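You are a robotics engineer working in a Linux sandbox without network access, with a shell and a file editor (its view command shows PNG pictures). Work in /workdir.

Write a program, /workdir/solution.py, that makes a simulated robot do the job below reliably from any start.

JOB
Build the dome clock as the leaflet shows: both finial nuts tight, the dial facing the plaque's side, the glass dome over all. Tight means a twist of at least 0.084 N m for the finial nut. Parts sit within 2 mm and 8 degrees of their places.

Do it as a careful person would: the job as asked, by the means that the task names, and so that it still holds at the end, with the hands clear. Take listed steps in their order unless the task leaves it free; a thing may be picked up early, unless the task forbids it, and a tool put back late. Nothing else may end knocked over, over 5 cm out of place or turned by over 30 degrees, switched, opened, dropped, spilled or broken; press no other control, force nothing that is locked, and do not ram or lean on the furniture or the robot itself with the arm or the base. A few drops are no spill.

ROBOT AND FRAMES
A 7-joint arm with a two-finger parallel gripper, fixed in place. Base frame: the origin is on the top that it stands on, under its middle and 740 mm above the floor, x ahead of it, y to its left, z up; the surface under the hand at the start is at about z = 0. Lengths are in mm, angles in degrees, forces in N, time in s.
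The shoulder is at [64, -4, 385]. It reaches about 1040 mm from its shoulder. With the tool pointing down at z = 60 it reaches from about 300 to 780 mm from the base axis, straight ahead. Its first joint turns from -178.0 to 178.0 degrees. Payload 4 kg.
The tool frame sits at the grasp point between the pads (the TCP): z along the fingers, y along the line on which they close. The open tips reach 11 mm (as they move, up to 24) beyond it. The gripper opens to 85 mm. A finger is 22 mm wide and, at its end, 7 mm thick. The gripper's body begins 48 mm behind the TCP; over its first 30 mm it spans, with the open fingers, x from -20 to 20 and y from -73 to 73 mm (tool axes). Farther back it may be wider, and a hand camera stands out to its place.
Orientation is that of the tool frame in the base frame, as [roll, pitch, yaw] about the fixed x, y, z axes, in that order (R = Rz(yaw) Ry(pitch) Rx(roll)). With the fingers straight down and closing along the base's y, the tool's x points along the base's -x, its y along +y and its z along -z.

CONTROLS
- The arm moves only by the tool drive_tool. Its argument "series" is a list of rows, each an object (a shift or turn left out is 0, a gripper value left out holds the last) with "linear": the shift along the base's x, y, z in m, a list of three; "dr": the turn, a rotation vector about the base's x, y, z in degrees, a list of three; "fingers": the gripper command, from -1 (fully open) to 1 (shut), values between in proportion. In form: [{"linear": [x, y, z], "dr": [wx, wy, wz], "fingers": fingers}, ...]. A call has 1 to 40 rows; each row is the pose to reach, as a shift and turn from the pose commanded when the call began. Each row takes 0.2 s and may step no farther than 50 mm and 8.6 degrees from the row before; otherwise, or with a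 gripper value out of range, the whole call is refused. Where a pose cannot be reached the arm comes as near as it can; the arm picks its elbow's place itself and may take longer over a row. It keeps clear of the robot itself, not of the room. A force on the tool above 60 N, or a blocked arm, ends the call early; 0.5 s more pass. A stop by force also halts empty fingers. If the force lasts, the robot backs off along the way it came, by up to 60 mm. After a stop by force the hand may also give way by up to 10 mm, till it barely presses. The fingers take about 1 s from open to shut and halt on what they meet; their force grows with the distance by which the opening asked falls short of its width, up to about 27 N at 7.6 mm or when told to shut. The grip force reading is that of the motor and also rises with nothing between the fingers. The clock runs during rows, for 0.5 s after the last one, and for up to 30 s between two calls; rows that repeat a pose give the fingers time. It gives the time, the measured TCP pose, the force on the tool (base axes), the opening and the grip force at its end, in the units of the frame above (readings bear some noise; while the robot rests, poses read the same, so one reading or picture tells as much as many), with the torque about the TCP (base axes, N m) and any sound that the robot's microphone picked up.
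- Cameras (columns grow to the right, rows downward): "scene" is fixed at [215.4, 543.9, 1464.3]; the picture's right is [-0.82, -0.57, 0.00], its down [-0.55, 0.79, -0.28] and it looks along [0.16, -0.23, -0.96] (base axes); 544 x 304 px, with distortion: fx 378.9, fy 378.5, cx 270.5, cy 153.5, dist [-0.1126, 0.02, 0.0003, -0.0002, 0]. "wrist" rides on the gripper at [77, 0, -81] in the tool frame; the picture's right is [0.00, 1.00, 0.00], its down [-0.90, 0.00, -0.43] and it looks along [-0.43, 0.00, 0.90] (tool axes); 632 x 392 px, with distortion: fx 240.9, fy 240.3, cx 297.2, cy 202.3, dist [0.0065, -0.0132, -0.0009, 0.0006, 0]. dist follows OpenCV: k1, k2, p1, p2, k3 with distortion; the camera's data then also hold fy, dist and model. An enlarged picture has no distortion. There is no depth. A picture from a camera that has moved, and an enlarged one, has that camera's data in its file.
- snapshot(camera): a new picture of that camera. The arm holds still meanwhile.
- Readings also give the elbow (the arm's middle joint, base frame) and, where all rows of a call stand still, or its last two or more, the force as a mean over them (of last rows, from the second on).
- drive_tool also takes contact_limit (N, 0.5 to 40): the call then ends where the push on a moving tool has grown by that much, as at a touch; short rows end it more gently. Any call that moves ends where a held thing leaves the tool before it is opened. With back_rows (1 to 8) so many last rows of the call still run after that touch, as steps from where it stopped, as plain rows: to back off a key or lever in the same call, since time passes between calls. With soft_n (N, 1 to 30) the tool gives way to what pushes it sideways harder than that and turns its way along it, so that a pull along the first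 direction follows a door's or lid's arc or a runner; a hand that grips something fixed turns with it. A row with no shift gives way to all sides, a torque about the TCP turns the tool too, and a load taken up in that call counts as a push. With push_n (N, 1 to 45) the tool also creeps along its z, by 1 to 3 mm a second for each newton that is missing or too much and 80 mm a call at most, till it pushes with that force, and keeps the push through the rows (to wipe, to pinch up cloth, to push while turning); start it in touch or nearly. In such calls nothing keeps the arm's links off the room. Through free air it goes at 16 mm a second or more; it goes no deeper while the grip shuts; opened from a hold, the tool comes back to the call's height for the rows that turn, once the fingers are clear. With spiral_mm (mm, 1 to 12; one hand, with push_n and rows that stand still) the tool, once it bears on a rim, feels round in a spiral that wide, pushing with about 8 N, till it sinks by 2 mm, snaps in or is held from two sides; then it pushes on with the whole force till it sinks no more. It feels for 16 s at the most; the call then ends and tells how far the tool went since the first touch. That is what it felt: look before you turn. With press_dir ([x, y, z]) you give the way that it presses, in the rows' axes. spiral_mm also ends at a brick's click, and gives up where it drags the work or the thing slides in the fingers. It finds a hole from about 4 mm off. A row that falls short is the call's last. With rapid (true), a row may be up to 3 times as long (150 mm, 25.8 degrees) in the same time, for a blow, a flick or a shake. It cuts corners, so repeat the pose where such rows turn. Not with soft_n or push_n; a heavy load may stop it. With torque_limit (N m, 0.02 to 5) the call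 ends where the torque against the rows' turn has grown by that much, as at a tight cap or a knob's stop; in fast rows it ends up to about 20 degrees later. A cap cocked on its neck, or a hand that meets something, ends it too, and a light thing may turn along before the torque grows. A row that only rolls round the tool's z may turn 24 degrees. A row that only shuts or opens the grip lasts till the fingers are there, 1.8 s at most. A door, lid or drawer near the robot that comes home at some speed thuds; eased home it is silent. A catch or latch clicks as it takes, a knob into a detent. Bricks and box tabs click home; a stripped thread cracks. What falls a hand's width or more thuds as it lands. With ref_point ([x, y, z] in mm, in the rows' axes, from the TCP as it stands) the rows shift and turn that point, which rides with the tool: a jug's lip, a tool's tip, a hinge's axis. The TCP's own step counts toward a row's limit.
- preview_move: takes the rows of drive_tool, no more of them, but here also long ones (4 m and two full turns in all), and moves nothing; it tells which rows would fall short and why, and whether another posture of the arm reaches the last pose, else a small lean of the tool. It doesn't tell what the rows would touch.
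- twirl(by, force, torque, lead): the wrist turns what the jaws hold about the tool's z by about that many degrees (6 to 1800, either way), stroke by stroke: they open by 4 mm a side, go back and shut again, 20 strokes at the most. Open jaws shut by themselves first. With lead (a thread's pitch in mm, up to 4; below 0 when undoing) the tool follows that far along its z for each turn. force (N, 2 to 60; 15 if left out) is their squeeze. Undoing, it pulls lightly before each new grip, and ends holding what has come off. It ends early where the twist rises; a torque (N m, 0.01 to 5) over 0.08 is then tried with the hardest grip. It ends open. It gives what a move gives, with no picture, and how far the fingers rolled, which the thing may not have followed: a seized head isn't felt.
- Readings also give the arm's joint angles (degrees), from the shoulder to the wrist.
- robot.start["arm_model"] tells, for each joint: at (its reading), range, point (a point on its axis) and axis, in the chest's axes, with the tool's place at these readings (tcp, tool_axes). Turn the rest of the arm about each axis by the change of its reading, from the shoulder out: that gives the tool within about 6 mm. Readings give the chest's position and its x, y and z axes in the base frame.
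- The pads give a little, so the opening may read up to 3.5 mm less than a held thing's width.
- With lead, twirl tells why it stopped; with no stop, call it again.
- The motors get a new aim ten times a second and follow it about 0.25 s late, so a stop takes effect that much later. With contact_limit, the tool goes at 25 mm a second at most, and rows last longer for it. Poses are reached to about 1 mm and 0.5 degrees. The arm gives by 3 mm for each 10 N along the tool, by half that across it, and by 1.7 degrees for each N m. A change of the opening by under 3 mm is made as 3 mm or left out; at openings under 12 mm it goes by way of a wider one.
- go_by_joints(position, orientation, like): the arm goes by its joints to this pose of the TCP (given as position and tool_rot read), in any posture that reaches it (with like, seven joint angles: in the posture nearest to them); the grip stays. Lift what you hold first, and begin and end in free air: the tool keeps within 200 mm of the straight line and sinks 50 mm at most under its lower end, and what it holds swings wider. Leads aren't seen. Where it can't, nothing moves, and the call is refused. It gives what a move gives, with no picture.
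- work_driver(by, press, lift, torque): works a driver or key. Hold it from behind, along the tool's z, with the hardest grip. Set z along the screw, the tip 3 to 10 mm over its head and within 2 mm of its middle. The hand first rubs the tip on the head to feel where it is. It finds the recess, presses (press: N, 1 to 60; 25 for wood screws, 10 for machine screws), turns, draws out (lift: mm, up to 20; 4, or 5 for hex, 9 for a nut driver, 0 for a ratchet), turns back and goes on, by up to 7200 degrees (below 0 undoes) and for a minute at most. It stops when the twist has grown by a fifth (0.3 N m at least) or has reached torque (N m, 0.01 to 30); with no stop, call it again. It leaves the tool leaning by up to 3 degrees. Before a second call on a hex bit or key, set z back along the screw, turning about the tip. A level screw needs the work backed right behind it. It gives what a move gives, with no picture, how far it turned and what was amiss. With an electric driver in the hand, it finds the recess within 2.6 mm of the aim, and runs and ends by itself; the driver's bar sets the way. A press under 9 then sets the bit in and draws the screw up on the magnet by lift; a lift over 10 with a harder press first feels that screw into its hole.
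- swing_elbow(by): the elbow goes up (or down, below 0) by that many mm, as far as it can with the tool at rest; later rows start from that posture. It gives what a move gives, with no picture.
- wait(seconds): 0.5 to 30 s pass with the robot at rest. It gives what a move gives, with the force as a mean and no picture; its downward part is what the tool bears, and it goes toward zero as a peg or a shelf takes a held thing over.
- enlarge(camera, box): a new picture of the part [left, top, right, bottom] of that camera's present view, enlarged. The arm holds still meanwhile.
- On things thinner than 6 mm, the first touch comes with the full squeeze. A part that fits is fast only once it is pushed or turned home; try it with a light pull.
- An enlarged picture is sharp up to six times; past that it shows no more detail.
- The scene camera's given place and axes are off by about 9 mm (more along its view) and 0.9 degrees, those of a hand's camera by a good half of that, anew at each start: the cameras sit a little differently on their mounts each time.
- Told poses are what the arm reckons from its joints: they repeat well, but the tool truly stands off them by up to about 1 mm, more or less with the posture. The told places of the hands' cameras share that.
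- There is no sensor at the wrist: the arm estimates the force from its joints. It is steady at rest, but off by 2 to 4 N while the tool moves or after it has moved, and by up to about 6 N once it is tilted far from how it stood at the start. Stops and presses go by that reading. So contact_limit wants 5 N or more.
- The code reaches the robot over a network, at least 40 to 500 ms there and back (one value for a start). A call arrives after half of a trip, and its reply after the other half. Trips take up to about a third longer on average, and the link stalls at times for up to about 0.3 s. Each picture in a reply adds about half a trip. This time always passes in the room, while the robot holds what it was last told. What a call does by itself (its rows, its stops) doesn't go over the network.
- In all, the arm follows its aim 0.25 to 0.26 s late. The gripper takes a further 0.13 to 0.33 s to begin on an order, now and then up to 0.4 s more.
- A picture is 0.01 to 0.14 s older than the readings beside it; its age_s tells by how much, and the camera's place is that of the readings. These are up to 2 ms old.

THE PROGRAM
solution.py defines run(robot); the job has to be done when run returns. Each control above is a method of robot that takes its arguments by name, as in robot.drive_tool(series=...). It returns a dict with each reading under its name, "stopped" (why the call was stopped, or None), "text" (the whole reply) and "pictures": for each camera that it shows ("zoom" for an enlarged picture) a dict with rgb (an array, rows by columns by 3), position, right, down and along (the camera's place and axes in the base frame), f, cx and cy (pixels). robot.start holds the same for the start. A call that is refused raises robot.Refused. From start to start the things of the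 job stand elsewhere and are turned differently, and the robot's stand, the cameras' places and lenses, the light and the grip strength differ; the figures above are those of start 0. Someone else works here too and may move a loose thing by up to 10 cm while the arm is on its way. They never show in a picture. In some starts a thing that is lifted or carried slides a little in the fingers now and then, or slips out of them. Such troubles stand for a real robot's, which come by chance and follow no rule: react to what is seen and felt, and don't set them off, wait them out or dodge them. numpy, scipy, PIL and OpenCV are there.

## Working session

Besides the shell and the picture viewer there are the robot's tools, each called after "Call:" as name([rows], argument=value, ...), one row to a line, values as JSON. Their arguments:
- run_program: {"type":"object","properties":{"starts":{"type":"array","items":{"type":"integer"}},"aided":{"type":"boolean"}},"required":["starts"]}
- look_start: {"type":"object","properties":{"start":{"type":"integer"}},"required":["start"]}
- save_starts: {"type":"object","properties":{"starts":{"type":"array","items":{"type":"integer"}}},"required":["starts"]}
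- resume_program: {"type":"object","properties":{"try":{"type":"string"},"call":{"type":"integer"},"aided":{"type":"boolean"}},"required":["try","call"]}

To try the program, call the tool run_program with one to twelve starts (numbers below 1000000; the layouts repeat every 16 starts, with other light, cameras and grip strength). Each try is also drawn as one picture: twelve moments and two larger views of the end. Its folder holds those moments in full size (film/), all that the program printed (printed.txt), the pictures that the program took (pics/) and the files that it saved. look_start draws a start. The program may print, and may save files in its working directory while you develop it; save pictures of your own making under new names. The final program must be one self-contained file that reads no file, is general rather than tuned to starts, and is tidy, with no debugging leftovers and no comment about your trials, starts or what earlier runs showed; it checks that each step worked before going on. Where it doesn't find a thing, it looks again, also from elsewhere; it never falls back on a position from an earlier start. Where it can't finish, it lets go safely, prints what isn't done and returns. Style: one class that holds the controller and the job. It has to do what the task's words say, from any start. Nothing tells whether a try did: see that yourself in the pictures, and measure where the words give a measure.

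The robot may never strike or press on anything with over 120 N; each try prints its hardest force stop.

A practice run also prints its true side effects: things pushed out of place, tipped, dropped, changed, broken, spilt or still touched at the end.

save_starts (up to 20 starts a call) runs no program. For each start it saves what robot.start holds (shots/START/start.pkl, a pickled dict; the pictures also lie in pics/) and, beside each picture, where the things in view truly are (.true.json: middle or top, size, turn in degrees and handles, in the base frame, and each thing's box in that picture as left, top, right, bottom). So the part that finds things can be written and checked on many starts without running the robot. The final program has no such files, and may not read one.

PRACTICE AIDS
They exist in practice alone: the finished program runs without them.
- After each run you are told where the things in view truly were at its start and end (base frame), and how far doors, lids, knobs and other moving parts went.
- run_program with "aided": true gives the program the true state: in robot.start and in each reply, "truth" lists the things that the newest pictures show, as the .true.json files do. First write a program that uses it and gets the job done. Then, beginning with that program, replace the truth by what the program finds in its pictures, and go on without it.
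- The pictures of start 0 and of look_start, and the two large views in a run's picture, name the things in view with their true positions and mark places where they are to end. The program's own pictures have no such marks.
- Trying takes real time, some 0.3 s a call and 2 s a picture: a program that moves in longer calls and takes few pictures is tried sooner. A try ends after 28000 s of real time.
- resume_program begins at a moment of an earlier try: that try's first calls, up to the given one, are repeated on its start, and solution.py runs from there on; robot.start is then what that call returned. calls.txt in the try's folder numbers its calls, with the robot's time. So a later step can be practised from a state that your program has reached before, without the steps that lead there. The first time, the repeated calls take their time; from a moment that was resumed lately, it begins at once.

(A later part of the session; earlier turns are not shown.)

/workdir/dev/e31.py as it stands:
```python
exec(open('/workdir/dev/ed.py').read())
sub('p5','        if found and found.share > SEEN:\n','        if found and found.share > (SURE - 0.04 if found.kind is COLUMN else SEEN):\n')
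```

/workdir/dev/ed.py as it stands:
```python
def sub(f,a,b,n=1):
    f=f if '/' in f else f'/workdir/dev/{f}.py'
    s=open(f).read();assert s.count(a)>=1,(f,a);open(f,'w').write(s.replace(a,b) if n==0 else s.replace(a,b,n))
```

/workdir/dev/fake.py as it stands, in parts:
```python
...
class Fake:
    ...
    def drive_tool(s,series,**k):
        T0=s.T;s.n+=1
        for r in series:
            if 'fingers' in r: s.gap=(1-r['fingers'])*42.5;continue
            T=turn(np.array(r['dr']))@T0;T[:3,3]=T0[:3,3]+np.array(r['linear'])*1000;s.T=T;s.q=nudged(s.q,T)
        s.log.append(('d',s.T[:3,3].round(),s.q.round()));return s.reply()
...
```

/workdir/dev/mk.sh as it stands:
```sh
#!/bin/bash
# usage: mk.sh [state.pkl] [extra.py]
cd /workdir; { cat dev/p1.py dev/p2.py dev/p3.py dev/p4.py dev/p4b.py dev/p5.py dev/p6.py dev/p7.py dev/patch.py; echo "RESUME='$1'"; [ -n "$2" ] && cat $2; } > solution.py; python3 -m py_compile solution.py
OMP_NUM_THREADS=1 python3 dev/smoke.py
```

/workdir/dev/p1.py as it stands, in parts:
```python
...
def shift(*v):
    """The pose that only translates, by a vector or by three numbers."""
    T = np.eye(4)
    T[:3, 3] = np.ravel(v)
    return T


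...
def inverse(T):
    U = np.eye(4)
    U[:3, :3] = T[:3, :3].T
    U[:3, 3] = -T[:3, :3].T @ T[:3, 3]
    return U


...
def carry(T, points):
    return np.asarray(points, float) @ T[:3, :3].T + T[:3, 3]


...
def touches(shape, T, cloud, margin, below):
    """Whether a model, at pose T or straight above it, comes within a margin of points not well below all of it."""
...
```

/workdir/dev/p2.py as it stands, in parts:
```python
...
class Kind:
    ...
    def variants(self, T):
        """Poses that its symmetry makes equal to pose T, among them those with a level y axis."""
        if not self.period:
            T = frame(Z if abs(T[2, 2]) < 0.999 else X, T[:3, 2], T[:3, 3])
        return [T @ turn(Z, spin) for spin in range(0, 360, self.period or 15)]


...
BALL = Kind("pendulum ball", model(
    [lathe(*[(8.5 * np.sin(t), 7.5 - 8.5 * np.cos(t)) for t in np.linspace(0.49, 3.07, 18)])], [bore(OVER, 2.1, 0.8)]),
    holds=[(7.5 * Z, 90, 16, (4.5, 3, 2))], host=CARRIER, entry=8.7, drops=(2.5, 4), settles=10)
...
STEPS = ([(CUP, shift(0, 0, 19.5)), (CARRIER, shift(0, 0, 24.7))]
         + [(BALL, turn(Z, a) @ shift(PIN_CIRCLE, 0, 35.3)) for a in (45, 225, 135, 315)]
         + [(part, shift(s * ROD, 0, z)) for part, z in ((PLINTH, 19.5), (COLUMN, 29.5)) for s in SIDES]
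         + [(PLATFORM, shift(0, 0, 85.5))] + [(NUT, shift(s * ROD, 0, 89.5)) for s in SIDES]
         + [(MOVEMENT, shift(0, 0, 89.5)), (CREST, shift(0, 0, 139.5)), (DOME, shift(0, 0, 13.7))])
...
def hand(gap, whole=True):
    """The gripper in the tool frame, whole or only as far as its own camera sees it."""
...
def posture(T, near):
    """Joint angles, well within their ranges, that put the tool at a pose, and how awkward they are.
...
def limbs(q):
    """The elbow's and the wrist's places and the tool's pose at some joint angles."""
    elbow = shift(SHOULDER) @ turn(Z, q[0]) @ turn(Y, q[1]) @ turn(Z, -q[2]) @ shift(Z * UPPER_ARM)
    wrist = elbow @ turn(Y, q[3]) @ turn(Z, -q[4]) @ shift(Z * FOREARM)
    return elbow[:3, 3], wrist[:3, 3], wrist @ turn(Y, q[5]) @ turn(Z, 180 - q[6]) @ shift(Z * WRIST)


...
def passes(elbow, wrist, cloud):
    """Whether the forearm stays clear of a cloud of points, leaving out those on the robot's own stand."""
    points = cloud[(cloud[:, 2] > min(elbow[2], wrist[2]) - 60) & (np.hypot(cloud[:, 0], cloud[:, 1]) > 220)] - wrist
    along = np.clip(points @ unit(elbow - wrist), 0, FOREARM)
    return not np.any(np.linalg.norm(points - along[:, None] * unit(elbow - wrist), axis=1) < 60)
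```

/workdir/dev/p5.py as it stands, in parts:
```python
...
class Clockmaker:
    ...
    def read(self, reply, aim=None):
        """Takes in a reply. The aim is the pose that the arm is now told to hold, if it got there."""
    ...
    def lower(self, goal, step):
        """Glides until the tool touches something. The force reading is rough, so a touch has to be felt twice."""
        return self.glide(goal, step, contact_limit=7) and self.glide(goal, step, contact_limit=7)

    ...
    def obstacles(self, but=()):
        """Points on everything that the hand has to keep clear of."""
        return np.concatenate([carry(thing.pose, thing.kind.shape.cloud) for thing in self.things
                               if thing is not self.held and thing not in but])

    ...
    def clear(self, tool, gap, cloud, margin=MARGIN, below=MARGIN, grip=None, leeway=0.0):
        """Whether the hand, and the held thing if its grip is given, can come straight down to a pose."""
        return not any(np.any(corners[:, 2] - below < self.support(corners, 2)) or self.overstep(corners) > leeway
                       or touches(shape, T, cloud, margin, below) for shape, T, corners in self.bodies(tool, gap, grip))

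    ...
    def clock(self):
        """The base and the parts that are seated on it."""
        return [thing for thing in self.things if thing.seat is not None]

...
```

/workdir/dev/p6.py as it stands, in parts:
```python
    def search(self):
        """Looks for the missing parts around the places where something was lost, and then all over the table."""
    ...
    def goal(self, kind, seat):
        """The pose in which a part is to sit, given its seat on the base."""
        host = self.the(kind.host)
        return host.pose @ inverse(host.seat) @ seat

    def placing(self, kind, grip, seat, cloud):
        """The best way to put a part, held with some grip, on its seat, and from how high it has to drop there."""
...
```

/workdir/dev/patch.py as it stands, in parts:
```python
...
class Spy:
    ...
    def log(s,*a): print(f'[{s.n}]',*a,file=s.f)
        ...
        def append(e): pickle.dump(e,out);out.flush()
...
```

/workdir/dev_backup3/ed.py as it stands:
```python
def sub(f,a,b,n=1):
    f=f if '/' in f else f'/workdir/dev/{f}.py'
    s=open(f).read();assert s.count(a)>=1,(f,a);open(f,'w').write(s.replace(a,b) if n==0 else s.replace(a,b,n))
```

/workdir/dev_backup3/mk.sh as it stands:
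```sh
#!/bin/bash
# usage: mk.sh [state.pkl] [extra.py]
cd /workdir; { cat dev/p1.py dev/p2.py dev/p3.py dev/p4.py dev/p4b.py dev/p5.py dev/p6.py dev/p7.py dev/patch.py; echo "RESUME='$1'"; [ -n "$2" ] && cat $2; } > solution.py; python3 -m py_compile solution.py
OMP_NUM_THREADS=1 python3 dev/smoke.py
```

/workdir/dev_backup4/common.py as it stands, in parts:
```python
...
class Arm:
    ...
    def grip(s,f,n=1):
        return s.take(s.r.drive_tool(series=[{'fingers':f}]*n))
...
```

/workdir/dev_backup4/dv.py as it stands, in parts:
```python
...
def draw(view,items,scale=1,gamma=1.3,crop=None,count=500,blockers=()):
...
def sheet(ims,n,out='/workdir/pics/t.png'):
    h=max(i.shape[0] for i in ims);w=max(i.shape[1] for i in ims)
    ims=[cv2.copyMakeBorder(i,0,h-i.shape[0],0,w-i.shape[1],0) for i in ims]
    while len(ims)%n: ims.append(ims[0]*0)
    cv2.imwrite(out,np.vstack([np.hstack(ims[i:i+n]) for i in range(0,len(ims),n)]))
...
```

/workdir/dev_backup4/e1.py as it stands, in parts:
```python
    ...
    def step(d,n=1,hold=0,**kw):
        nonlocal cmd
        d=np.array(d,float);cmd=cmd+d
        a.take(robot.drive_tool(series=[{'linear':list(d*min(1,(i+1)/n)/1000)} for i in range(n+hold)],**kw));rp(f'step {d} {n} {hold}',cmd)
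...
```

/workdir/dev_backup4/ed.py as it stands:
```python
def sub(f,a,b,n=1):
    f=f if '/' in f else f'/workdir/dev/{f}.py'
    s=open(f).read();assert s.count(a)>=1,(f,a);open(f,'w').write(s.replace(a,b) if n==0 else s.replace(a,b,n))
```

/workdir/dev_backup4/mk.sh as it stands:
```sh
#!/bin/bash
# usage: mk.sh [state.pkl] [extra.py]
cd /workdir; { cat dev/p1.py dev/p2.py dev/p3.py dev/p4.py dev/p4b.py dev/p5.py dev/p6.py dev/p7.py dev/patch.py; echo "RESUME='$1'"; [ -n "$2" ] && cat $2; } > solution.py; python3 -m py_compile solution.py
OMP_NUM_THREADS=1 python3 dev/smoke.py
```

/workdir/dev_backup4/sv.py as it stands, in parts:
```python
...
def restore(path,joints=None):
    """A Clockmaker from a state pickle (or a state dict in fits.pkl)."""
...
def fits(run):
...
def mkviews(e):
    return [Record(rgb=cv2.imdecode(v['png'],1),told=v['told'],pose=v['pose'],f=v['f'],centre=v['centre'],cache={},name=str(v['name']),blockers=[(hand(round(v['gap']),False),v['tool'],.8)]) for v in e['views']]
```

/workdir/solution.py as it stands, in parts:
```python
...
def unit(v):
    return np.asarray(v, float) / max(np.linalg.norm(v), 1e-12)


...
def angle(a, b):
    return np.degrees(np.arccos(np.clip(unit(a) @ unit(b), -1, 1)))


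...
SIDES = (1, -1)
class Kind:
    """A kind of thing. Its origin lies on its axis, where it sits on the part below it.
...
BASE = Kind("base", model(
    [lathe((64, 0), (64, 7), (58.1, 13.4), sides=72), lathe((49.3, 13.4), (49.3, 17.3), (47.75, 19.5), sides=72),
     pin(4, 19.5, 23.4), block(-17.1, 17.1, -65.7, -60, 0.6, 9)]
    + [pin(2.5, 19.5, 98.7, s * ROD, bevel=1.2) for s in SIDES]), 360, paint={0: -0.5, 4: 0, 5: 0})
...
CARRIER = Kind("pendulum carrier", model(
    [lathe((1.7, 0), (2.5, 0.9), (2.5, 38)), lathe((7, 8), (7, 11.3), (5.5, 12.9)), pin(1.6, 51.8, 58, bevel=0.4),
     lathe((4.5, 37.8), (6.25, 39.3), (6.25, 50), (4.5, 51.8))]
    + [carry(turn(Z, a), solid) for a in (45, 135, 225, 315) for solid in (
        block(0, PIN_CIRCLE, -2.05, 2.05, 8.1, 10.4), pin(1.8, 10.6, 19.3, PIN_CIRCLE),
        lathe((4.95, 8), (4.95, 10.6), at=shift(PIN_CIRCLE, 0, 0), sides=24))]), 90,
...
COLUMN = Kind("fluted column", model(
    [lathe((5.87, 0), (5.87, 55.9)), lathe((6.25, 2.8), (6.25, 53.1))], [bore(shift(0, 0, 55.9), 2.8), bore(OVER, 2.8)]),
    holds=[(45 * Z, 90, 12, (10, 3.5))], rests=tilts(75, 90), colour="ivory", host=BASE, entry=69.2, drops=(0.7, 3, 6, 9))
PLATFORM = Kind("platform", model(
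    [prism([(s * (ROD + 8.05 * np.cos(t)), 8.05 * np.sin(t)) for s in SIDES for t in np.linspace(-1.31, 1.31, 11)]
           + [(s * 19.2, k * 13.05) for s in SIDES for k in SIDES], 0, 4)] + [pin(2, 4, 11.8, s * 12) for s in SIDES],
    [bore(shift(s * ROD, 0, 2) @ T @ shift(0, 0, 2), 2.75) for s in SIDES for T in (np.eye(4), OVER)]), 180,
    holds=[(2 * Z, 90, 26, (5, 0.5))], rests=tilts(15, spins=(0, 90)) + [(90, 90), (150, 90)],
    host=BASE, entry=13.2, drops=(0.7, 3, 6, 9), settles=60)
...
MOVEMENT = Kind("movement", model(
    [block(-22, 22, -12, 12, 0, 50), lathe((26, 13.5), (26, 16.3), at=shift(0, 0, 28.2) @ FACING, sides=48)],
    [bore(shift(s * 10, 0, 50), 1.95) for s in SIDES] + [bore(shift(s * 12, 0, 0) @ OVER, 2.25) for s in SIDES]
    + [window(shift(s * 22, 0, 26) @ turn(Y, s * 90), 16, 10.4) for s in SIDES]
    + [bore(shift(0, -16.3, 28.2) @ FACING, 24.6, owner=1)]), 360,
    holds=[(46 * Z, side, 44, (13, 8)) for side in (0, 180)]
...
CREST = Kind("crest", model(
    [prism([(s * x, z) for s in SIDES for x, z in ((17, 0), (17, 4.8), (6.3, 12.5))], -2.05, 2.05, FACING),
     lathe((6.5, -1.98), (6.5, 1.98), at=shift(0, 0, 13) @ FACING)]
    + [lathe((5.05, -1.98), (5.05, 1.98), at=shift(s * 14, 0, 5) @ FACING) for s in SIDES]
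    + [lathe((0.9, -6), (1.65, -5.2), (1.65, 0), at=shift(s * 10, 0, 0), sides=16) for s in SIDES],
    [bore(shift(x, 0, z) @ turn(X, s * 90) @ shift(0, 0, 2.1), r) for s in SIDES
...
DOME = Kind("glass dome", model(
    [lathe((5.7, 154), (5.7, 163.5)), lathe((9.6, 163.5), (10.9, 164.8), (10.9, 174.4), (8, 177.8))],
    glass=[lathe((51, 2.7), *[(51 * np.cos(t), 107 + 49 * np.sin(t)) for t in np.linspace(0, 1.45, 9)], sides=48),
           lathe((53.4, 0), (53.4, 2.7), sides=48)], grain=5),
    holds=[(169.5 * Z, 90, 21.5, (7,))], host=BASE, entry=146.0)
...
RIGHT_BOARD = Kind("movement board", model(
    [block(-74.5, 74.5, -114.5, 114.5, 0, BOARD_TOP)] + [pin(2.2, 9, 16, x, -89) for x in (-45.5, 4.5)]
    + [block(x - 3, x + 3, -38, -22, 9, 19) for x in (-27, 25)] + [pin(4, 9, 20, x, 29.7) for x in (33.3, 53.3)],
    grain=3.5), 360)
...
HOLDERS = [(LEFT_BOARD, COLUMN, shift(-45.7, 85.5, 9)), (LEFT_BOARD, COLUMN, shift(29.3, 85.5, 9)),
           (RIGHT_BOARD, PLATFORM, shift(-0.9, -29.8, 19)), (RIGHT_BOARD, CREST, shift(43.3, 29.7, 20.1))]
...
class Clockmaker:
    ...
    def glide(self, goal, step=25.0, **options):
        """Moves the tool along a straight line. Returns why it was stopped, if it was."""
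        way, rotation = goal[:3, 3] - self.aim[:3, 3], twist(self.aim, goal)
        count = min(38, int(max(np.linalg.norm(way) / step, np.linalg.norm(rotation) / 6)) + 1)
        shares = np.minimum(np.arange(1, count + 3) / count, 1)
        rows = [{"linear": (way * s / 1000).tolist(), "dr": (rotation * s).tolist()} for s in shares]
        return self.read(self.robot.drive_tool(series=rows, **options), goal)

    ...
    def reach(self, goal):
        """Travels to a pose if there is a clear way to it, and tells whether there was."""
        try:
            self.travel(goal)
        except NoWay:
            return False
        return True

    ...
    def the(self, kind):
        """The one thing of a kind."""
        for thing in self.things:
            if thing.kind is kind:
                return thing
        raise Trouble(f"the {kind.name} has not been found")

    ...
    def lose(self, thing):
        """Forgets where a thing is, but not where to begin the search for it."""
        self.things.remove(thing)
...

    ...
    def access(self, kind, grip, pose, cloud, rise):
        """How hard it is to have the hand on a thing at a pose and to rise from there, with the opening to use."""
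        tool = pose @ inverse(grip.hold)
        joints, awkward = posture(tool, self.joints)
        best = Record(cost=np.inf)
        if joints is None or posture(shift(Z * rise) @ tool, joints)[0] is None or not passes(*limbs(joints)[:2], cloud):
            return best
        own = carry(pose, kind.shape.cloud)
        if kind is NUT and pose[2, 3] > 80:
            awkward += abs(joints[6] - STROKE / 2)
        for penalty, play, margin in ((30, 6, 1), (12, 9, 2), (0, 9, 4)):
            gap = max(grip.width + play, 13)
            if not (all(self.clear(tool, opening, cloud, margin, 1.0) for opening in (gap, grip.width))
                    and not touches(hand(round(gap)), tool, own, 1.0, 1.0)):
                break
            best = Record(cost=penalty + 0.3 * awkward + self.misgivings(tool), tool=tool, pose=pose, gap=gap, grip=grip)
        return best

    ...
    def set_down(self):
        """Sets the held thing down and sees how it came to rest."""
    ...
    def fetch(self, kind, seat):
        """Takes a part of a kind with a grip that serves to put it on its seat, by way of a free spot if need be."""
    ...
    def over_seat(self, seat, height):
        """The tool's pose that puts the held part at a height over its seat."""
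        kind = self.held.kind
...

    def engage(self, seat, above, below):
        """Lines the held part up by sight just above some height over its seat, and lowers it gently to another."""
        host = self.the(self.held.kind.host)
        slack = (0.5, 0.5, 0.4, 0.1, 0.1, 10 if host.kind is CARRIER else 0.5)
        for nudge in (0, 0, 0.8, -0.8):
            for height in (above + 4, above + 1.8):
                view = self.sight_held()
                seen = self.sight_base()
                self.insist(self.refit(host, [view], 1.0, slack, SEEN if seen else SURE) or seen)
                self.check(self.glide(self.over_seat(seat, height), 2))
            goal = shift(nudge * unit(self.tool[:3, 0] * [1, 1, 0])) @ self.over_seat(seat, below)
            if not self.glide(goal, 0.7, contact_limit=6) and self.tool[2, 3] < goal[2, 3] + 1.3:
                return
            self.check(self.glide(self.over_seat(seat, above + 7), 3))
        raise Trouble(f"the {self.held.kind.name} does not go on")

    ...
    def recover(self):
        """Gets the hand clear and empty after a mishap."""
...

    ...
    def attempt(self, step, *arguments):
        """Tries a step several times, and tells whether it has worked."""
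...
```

```bash
cd /workdir; awk -F'[][]' '($2>=1252 && $2<=1287) || ($2>=1677 && $2<=1703)' runs/027_start115/log.txt | grep ' \. \|off aim' | cut -c1-130 | sed 's/contact_limit//' | head -70; dev/lg 027_start115 1240 1260 '==|settle' 170;  dev/lg 027_start115 1300 1345 '==|settle|SEAT|L6' 170; dev/lg 027_start115 1650 1668 '==|settle' 170; dev/lg 027_start115 1720 1765 '==|settle|SEAT|L6' 170
```

```text
[1252]  . go_by 0  [569.6, 229.7, 118.8] [179.9, 0.0, -9.9] F [0.2, 1.3, 0.0] g 16.3 q [24, 52, 1, 82, 0, 47, -34] t 2552.7
[1253]  . go_by 0  [556.4, 209.8, 139.7] [-179.9, -0.1, -64.7] F [-0.2, 1.2, 0.0] g 16.3 q [24, 48, 1, 86, -1, 46, -87] t 2556.3
[1254]  . go_by 0  [541.0, 188.8, 158.7] [-179.7, 0.0, -119.6] F [0.1, 1.7, 0.1] g 16.3 q [23, 44, 2, 91, -2, 45, -140] t 2559.9
[1255]  . drive 3  [540.4, 188.5, 133.2] [-179.7, 0.0, -119.6] F [0.6, 0.9, 1.6] g 16.3 q [23, 46, 2, 92, -2, 42, -139] t 2561.2
[1256]   off aim [ 0.06 -0.21  0.16] [ 0.03 -0.28  0.28]
[1257]   off aim [ 0.06 -0.11  0.17] [ 0.04 -0.28  0.28]
[1258]  . drive 5  [540.7, 189.5, 128.8] [-179.7, -0.5, -119.6] F [1.1, 1.3, 2.0] g 16.3 q [23, 47, 3, 91, -2, 42, -140] t 2563.9
[1259]   off aim [ 0.48 -0.06  0.38] [-0.16 -0.21  0.02]
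[1260]   off aim [ 0.48 -0.06  0.38] [-0.16 -0.21  0.02]
[1261]  . drive 4  [541.0, 189.9, 125.9] [-179.7, -0.5, -119.6] F [0.2, 0.9, 2.4] g 16.3 q [23, 47, 3, 91, -2, 42, -140] t 2566.4
[1262]  . drive 11 {'': 6} [540.3, 189.6, 122.8] [-179.7, -0.5, -119.6] F [0.2, 1.0, 1.8] g 16.3 q [24, 48, 3, 91, -2
[1263]  . drive 5  [541.5, 190.1, 131.1] [-179.7, -0.5, -119.6] F [-1.0, 0.3, -0.4] g 16.3 q [24, 47, 3, 91, -2, 43, -139] t 2571.
[1264]   off aim [ 0.94  0.33 -0.23] [-0.05 -0.13 -0.  ]
[1265]   off aim [ 0.94  0.33 -0.23] [-0.05 -0.13  0.  ]
[1266]  . drive 4  [541.6, 190.0, 128.4] [-179.7, -0.6, -119.6] F [-0.7, 0.9, 1.7] g 16.3 q [24, 47, 3, 91, -2, 42, -139] t 2573.4
[1267]   off aim [1.2  0.33 0.13] [-0.11  0.01 -0.01]
[1268]   off aim [1.2  0.33 0.13] [-0.11  0.01 -0.01]
[1269]  . drive 4  [541.4, 190.1, 126.1] [-179.7, -0.5, -119.6] F [-1.0, 0.5, 2.6] g 16.3 q [24, 47, 3, 91, -2, 42, -139] t 2575.8
[1270]  . drive 11 {'': 6} [541.2, 189.8, 124.1] [-179.7, -0.6, -119.6] F [-0.8, 0.6, 2.6] g 16.3 q [24, 48, 3, 91, -
[1271]  . drive 5  [541.1, 190.0, 131.3] [-179.2, -0.4, -119.6] F [-0.5, 1.0, -0.2] g 16.3 q [24, 46, 3, 92, -2, 42, -140] t 2580.
[1272]   off aim [ 0.54 -0.1   0.13] [-0.17 -0.38 -0.01]
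[1273]   off aim [ 0.54 -0.11  0.03] [-0.16 -0.37 -0.02]
[1274]  . drive 4  [541.0, 190.1, 128.1] [-179.2, -0.4, -119.6] F [-0.7, 0.9, 1.9] g 16.3 q [24, 47, 3, 92, -2, 42, -140] t 2582.4
[1275]   off aim [0.79 0.1  0.03] [-0.27 -0.24  0.01]
[1276]   off aim [0.9  0.1  0.14] [-0.27 -0.24  0.01]
[1277]  . drive 4  [540.5, 190.2, 125.9] [-179.2, -0.4, -119.6] F [-0.6, 1.2, 2.0] g 16.3 q [24, 47, 3, 92, -2, 41, -140] t 2584.8
[1278]  . drive 11 {'': 6} [540.4, 190.0, 123.5] [-179.2, -0.5, -119.6] F [-1.4, 0.7, 2.7] g 16.3 q [24, 47, 4, 92, -
[1279]  . drive 5  [541.1, 190.8, 131.1] [-179.2, -0.4, -119.6] F [-0.9, 0.6, -1.2] g 16.3 q [24, 47, 4, 91, -2, 42, -140] t 2589.
[1280]   off aim [0.5  0.83 0.15] [-0.13 -0.18 -0.  ]
[1281]   off aim [0.49 0.83 0.14] [-0.13 -0.17  0.  ]
[1282]  . drive 4  [541.1, 189.8, 128.5] [-179.2, -0.4, -119.6] F [-0.7, 0.8, 1.3] g 16.3 q [24, 47, 4, 92, -3, 42, -139] t 2591.4
[1283]   off aim [0.71 0.01 0.45] [-0.15 -0.06 -0.01]
[1284]   off aim [0.81 0.11 0.45] [-0.15 -0.07 -0.01]
[1285]  . drive 4  [540.3, 190.2, 126.5] [-179.2, -0.4, -119.6] F [0.2, 0.2, 1.6] g 16.3 q [24, 47, 4, 92, -3, 41, -139] t 2593.7
[1286]  . drive 11 {'': 6} [540.5, 190.4, 124.1] [-179.2, -0.4, -119.6] F [0.1, -0.8, 2.7] g 16.3 q [24, 47, 4, 92, -
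[1287]  . drive 5  [540.8, 190.4, 130.4] [-179.2, -0.4, -119.6] F [-0.9, -0.6, 0.1] g 16.3 q [24, 47, 4, 92, -3, 42, -139] t 2597.
[1677]  . drive 4  [510.2, 155.5, 154.1] [179.7, 0.3, 134.8] F [-0.9, 0.7, 1.1] g 44.0 q [18, 40, -2, 100, 2, 40, 114] t 3760.4
[1678]  . drive 11 {'': 6} [510.4, 155.8, 151.5] [180.0, 0.1, 134.8] F [-0.7, 0.8, 0.9] g 44.0 q [18, 41, -2, 99, 2, 
[1679]  . drive 5  [510.2, 155.9, 159.5] [179.3, 0.3, 134.8] F [-0.5, 0.8, -1.8] g 44.0 q [18, 40, -2, 100, 2, 40, 114] t 3764.9
[1680]   off aim [-0.3   0.1  -0.07] [ 0.21 -0.04 -0.16]
[1681]   off aim [-0.31  0.09 -0.07] [ 0.21 -0.04 -0.16]
[1682]  . drive 4  [510.3, 155.8, 155.8] [179.3, 0.3, 134.8] F [-0.8, -0.4, 0.2] g 44.0 q [18, 40, -2, 100, 2, 39, 114] t 3767.3
[1683]   off aim [ 0.03  0.37 -0.3 ] [ 0.15 -0.02 -0.23]
[1684]   off aim [ 0.04  0.38 -0.3 ] [ 0.16 -0.03 -0.23]
[1685]  . drive 4  [511.3, 155.7, 153.6] [179.3, 0.3, 134.8] F [0.0, -0.3, 0.3] g 44.0 q [18, 40, -2, 100, 2, 39, 114] t 3769.6
[1686]  . drive 11 {'': 6} [511.5, 155.8, 153.5] [179.4, 0.2, 134.8] F [-0.3, -0.3, 2.3] g 44.0 q [18, 41, -2, 100, 2
[1687]  . drive 4  [510.9, 155.7, 159.1] [179.4, 0.3, 135.3] F [0.0, -0.4, -2.5] g 44.0 q [17, 40, -2, 100, 2, 40, 114] t 3773.1
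[1688]   off aim [ 0.19  0.32 -0.07] [0.06 0.   0.24]
[1689]   off aim [ 0.18  0.32 -0.18] [0.06 0.01 0.23]
[1690]  . drive 4  [510.8, 155.6, 155.6] [179.4, 0.3, 135.3] F [-0.9, -0.1, -0.4] g 44.0 q [17, 40, -2, 100, 2, 39, 114] t 3775.4
[1691]   off aim [ 0.01 -0.01 -0.41] [-0.03  0.06  0.05]
[1692]   off aim [ 0.12  0.1  -0.41] [-0.03  0.06  0.05]
[1693]  . drive 4  [510.8, 155.5, 153.5] [179.2, 0.7, 135.8] F [-1.2, -0.1, -1.4] g 44.0 q [18, 40, -2, 100, 3, 38, 114] t 3777.8
[1694]  . drive 11 {'': 6} [509.2, 156.3, 151.1] [179.4, 0.5, 135.8] F [-1.1, 0.0, 0.7] g 44.0 q [18, 41, -2, 100, 3,
[1695]  . drive 5  [512.0, 155.7, 158.7] [178.9, 0.3, 135.3] F [-0.6, 0.3, -1.7] g 44.0 q [17, 40, -3, 100, 2, 39, 114] t 3781.9
[1696]   off aim [ 1.58  0.05 -0.36] [ 0.28 -0.19 -0.04]
[1697]   off aim [ 1.59  0.05 -0.35] [ 0.28 -0.19 -0.04]
[1698]  . drive 4  [512.5, 156.0, 156.1] [179.0, 0.3, 135.3] F [-0.4, 0.8, -0.2] g 44.0 q [17, 40, -3, 100, 2, 39, 114] t 3784.3
[1699]   off aim [1.41 0.19 0.06] [ 0.24 -0.13 -0.02]
[1700]   off aim [1.42 0.19 0.06] [ 0.24 -0.13 -0.01]
[1701]  . drive 3  [512.2, 155.9, 154.5] [178.9, 0.3, 135.3] F [-1.1, 0.7, 0.5] g 44.0 q [17, 40, -3, 100, 2, 39, 114] t 3786.5
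[1702]  . drive 11 {'': 6} [512.3, 155.3, 153.5] [179.0, 0.3, 135.3] F [-1.2, 0.7, 2.4] g 44.0 q [17, 40, -3, 100, 3,
[1703]  . drive 5  [511.0, 155.0, 159.5] [178.8, 0.7, 135.3] F [-1.1, 0.5, -2.1] g 44.0 q [17, 40, -3, 100, 3, 39, 114] t 3790.4
[1250] fit settle column plinth [1250] d [0.14 0.36 0.15] w [-0. -0.13 -0. ] share 0.70 len 86
[1250] == insert column plinth cpu 232
[1256] fit settle column plinth [1256] d [-0.44 -0 -0.17] w [-0.01 -0.33 -0.01] share 0.71 len 86
[1259] fit settle column plinth [1259] d [-0.46 -0.43 -0.16] w [ 0.02 -0.08 -0.01] share 0.71 len 87
[1306] == assemble column plinth cpu 237
[1306] == pick column plinth [401.09 380 0.01] tilt 0 c39 pitch0 hold[ 7. 0. 26.14] gap25 lean-0/-0 cpu 263
[1320] fit settle column plinth [1320] d [-0.01 1.33 -0.06] w [ 0.06 -0.63 0. ] share 0.68 len 90
[1320] == insert column plinth cpu 263
[1326] fit settle column plinth [1326] d [-0 -0.27 -0 ] w [-0.02 -0 -0. ] share 0.72 len 94
[1329] fit settle column plinth [1329] d [-0.43 -0.29 -0.39] w [-0.01 -0.04 -0. ] share 0.74 len 96
[1337] SEATED column plinth True [-0.31 0.26 0.07] [ 0.39 -0.44 0. ]
[1337] == assemble fluted column cpu 265
[1337] == pick fluted column [709.37 245 9.03] tilt 0 c18 pitch0 hold[-0. 0. 59] gap21 lean-0/-0 cpu 269
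[1666] fit settle movement [1666] d [ 0.35 -0.15 -0.13] w [0.07 0.53 0.01] share 0.52 len 212
[1666] == insert movement cpu 294
[1723] == assemble movement cpu 299
[1723] == pick movement [383.82 319.13 0.06] tilt 0 c5 pitch0 hold[-0. 0. 55.14] gap53 lean-0/0 cpu 299
[1737] fit settle movement [1737] d [-0.15 0.12 0.06] w [0.05 0 0.05] share 0.69 len 177
[1737] == insert movement cpu 299
[1741] fit settle movement [1741] d [ 0.11 -0 0.06] w [0.05 0.03 0.02] share 0.66 len 170
[1744] fit settle movement [1744] d [ 0.32 -0.49 -0.02] w [0.06 0.12 0.04] share 0.68 len 175
[1752] SEATED movement True [ 0.16 0.14 -0.08] [ 0.24 0.29 -0.26]
[1752] == assemble crest cpu 300
[1752] == pick crest [361.97 -33.86 20.13] tilt 0 c16 pitch0 hold[-0. 0. 30.38] gap13 lean0/0 cpu 300
```

```bash
cd /workdir; cat > /tmp/a.py <<'E'
exec(open('/workdir/dev/sv.py').read())
L=fits('027_start115');ims=[]
for e in L:
    if e['n'] in(1259,1260,1675,1676) and e['who'] in('settle','refit'):
        v=mkviews(e)[0];print(e['n'],e['kind'],v.name,e['pose'][:3,3],[ (t['name'],t['centre']) for t in e['truth'] if e['kind'] in t['name']][:3])
        if v.name in('1259','1675'): ims.append(draw(v,[(KN[e['kind']].shape,e['pose'])],1.4))
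sheet(ims[:6],2)
E
python3 /tmp/a.py
```

```text
1259 column plinth 1259 [537.5  183.73 103.49] [('column plinth', [538.0, 184.0, 108.0]), ('column plinth', [482.0, 128.0, 25.0])]
1260 base 1260 [509.39 156.03   0.17] [('dome clock base', [509.0, 156.0, 50.0])]
1260 base 1259 [509.5  156.36   0.27] [('dome clock base', [509.0, 156.0, 50.0])]
1675 movement 1675 [510.45 156.07 101.78] [('dome clock movement', [509.0, 157.0, 128.0])]
1676 base 1676 [510.62 156.16   0.39] [('dome clock base', [509.0, 157.0, 50.0])]
1676 platform 1675 [510.99 156.39  85.71] [('clock platform', [510.0, 156.0, 91.0])]
```

View /workdir/pics/t.png

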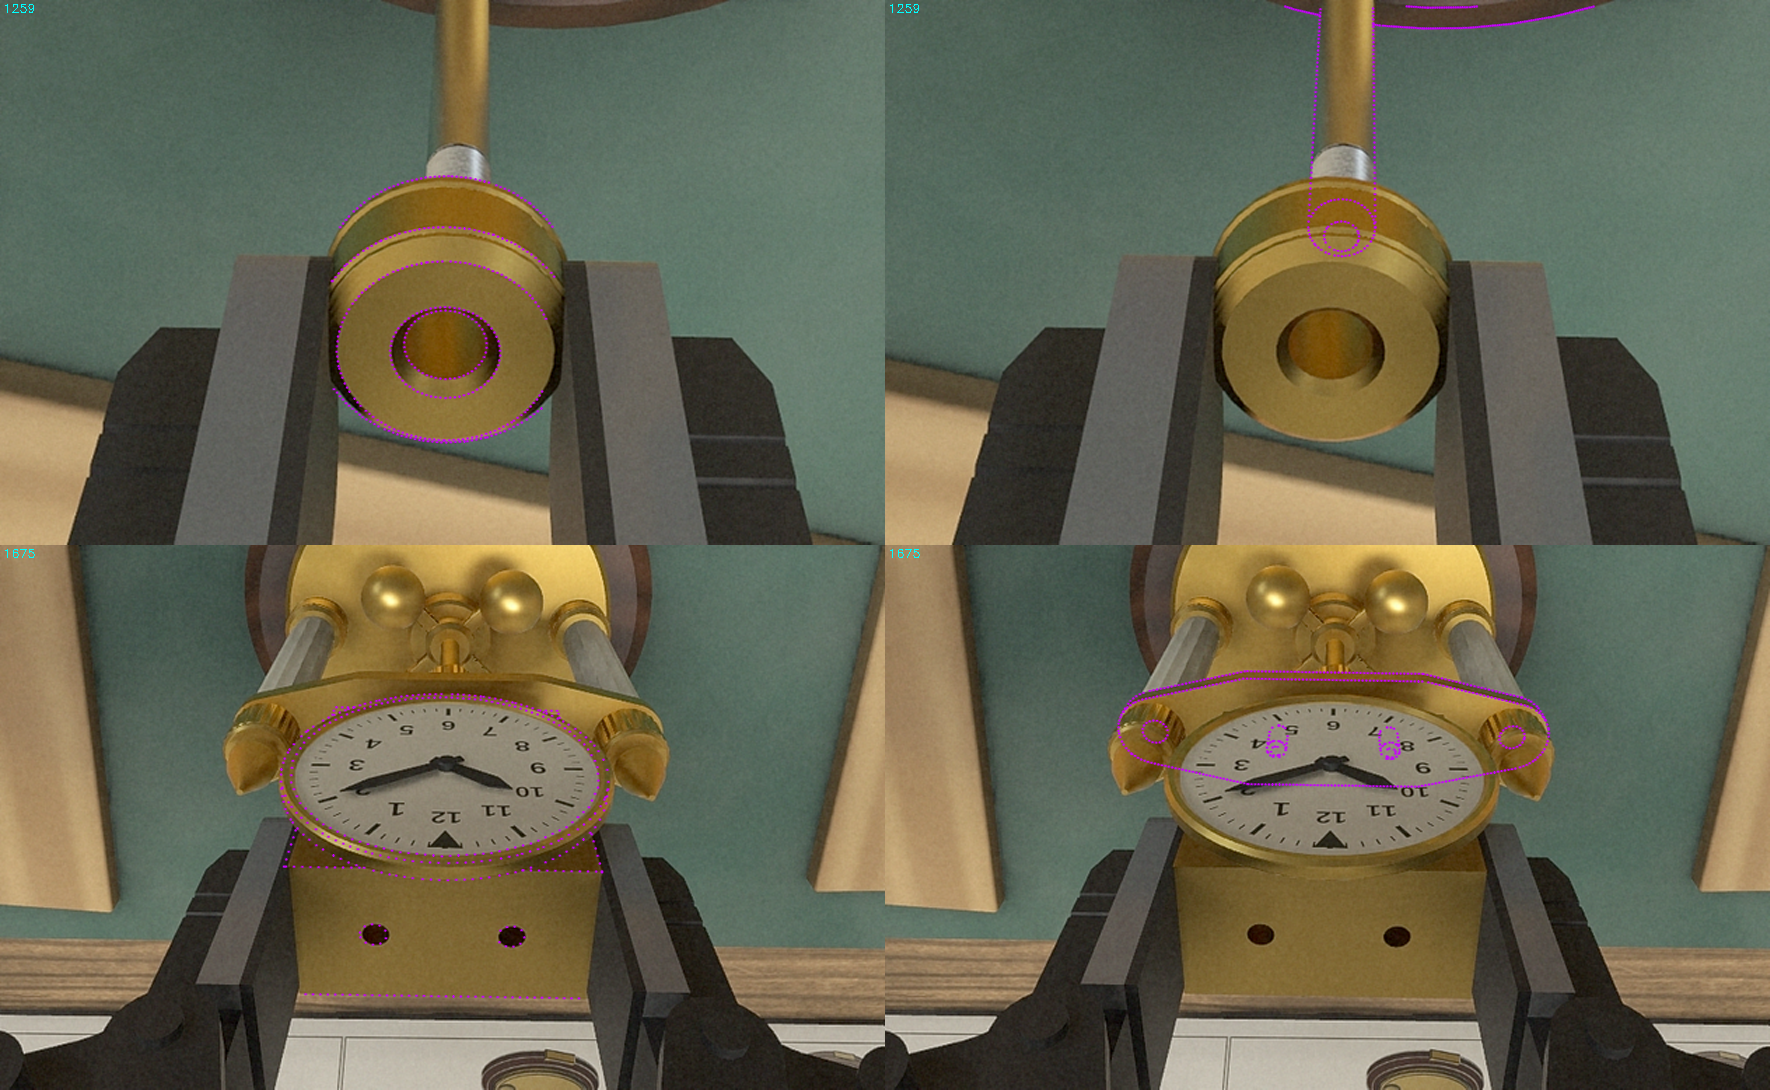

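```bash
cd /workdir; sed -n 5,8p runs/027_start115/calls.txt | cut -c1-300; cat > dev/t46.py <<'E'
import re,glob,numpy as np,os
np.set_printoptions(suppress=True,precision=2,linewidth=170)
R=[]
for d in sorted(glob.glob('/workdir/runs/02[67]_start*')):
    L=open(d+'/log.txt').read().split('\n');offs=[];pos=[];name=''
    for l in L:
        if '== insert' in l: name=l.split('insert')[1].split('cpu')[0]
        m=re.search(r'off aim \[(.*?)\]',l)
        if m and pos: pos[-1][1]=np.array(m[1].split(),float)
        m=re.search(r' \. (\w+) \d+ (\{.*?\})?\s*(\[.*?\])',l)
        if m:
            pos.append([np.array(eval(m[3])),None])
            if "'contact_limit': 6" in l and pos[-3][1] is not None and pos[-4][1] is not None:
                R.append((name,'STOP' in l,pos[-4][1][:2],pos[-3][1][:2],(pos[-2][0]-pos[-3][0])[:2],(pos[-1][0]-pos[-2][0])[:2]))
e1,e2,d3,d4=(np.array([r[k] for r in R]) for k in(2,3,4,5));st=np.array([r[1] for r in R])
print(len(R),st.sum());print('rms',[np.sqrt((x**2).sum(1).mean()).round(2) for x in(e1,e2,e2-e1,d3,d4)],'corr',(e1*e2).sum()/(e1*e1).sum(),(e2*d3).sum()/(e2*e2).sum(),(e2*d4).sum()/(e2*e2).sum())
n=np.linalg.norm(e2,axis=1)
for a,b in((0,.3),(.3,.5),(.5,.7),(.7,1),(1,9)): k=(n>=a)&(n<b);print(a,b,k.sum(),st[k].mean().round(2))
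import collections;print(collections.Counter((r[0],r[1]) for r in R))
E
python3 dev/t46.py
```

```text
5 10.6 s go_by_joints
6 14.9 s go_by_joints
7 19.1 s go_by_joints
8 20.4 s drive_tool
256 30
rms [np.float64(0.51), np.float64(0.53), np.float64(0.5), np.float64(0.51), np.float64(0.48)] corr 0.5566194996661488 -0.18166063538175156 -0.25875739792871716
0 0.3 67 0.16
0.3 0.5 81 0.09
0.5 0.7 63 0.06
0.7 1 38 0.13
1 9 7 0.43
Counter({(' pendulum ball ', False): 60, (' column plinth ', False): 30, (' fluted column ', False): 28, (' finial nut ', False): 26, (' glass dome ', False): 18, (' guard cup ', False): 16, (' pendulum carrier ', False): 16, (' platform ', False): 13, (' movement ', False): 10, (' movement ', True): 10, (' crest ', False): 9, (' column plinth ', True): 9, (' finial nut ', True): 9, (' fluted column ', True): 1, (' glass dome ', True): 1})
```

```bash
cd /workdir; cat > /tmp/a.py <<'E'
exec(open('/workdir/dev/sv.py').read())
for run,n in(('027_start120',354),('027_start120',428),('027_start120',712),('027_start127',730)):
    c=restore(f'/workdir/runs/{run}/state_{n}.pkl');seat=STEPS[len(c.clock())-1][1];cloud=c.obstacles();g=c.grip
    print(run,n,g.hold[:3,3],c.placing(BALL,g,seat,cloud).cost)
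    for drop in BALL.drops:
      out=''
      for pose in BALL.variants(shift(Z*drop)@c.goal(BALL,seat)):
        tool=pose@inverse(g.hold);j=posture(tool,c.joints)[0]
        if j is None: out+='J';continue
        if posture(shift(Z*33.7)@tool,j)[0] is None: out+='R';continue
        if not passes(*limbs(j)[:2],cloud): out+='P';continue
        if touches(hand(22),tool,carry(pose,BALL.shape.cloud),1,1): out+='O';continue
        ok=[m for m in(0,.3,.6,1,2) if all(c.clear(tool,o,cloud,m,1.) for o in(22,16))]
        out+=str(len(ok))
      print(drop,out)
E
python3 /tmp/a.py
```

```text
027_start120 354 [-6.77  0.42 27.66] inf
2.5 JJJJ1000000000000000000J
4 JJJJ1000000000000000000J
027_start120 428 [ 5.75  0.42 27.77] inf
2.5 00000000000JJJJJ00000000
4 00000000000JJJJJ00000000
027_start120 712 [-3.    0.41 27.95] inf
2.5 000000000300000000000000
4 000000000300000000000000
027_start127 730 [ 1.86  0.52 27.44] inf
2.5 000000000000000100000000
4 002000000000000300000000
```

```bash
cd /workdir; cat > dev/e32.py <<'E'
exec(open('/workdir/dev/ed.py').read())
sub('p6','''            if not (all(self.clear(tool, opening, cloud, margin, 1.0) for opening in (gap, grip.width))
''','''            margin -= 0.8 * (grip is self.grip)  # what is in the hand never lies there quite as planned
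            if not (all(self.clear(tool, opening, cloud, margin, 1.0) for opening in (gap, grip.width))
''')
sub('p7','''        for nudge in (0, 0, 0.8, -0.8):
''','''        for force, nudge in [(6, 0 * X), (10, 0 * X)] + [(10, s * 0.8 * axis) for axis in (X, Y) for s in SIDES]:
''')
sub('p7','''            goal = shift(nudge * unit(self.tool[:3, 0] * [1, 1, 0])) @ self.over_seat(seat, below)
            if not self.glide(goal, 0.7, contact_limit=6) and self.tool[2, 3] < goal[2, 3] + 1.3:
''','''            goal = shift(self.tool[:3, :3] @ nudge * [1, 1, 0]) @ self.over_seat(seat, below)
            if not self.glide(goal, 0.7, contact_limit=force) and self.tool[2, 3] < goal[2, 3] + 1.3:
''')
E
python3 dev/e32.py; cat > dev/x_drop.py <<'E'
def main(c):
    spy=c.robot;rng=np.random.default_rng(int(abs(c.tool[0,3]*977+c.lens['f']*1000)))
    if not c.attempt(c.take_stock): return
    c.goal=lambda kind,seat: c.the(BASE).pose@seat
    SEAT=dict(STEPS)
    def tell(kind,tag):
        nm={'platform':'clock platform','crest':'dial crest','movement':'dome clock movement'}.get(kind.name,kind.name)
        spy.log('DROPTEST',tag,kind.name,[(t['centre'],t['tilt']) for t in spy.truth if t['name']==nm])
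    def drop(kind):
        thing=c.fetch(kind,SEAT[kind]);tell(kind,'fetched')
        base=c.the(BASE).pose[:3,3];p=thing.pose[:3,3];top=SEAT[kind][2,3]+kind.entry+20
        for _ in range(30):
            s=rng.uniform(.1,.8);q=p+(base-p)*s+np.r_[rng.normal(0,25,2),0];q[2]=25+s*(top-25)*rng.uniform(.6,1.1)
            goal=shift(q-p)@c.aim;way=unit((base-q)*[1,1,0])*30
            if np.linalg.norm((q-base)[:2])>125 and c.clear(goal,60,c.obstacles(),grip=c.grip) and c.clear(shift(way)@goal,60,c.obstacles(),grip=c.grip) and c.reach(goal): break
        spy.log('DROPTEST drop',kind.name,thing.pose[:3,3]);g=float(np.clip(1-(c.gap+14)/42.5,-1,1));c.held=c.grip=None
        rows=[{'linear':(way*k/3000).tolist(),'fingers':g} for k in(1,2,3)]
        c.read(spy.drive_tool(series=rows),shift(way)@c.aim);c.lose(thing);DONE.append(1)
    def get(kind):
        if c.lost: c.search()
        tell(kind,'searched '+str([(t.pose[:3,3].round(),round(angle(t.pose[:3,2],Z))) for t in c.things if t.kind is kind]))
    def tries(step,*a):
        for f in range(3):
            try:
                if f: c.recover();get(*a)
                step(*a);return True
            except (Trouble,spy.Refused) as e: spy.log('DROPTEST mishap',e)
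        return False
    def last(kind):
        c.fetch(kind,SEAT[kind]);tell(kind,'fetched')
        if kind is CREST:
            T=c.the(RIGHT_BOARD).pose@HOLDERS[3][2]
        c.set_down()
    DONE=[];missing0=c.missing
    col=[t for t in c.things if t.kind is COLUMN][1];col.kind=Kind('x',COLUMN.shape);gone=[COLUMN]
    def missing():
        k=missing0()
        for x in gone:
            if x in k: k.remove(x)
        return k
    c.missing=missing
    for kind,n in((COLUMN,2),(PLATFORM,2),(MOVEMENT,2),(CREST,1),(CARRIER,1),(DOME,1)):
        ok=True
        for i in range(n):
            ok=ok and tries(drop,kind) and tries(get,kind)
        ok=ok and tries(last,kind)
        spy.log('DROPTEST RESULT',kind.name,ok);print(kind.name,ok)
        if not ok:
            tries(lambda k:c.recover(),kind)
        if kind in c.missing(): gone.append(kind);c.lost=[]
E
bash dev/mk.sh "" dev/x_drop.py; grep -n "^RESUME" solution.py
```

```text
2019:RESUME=''
```

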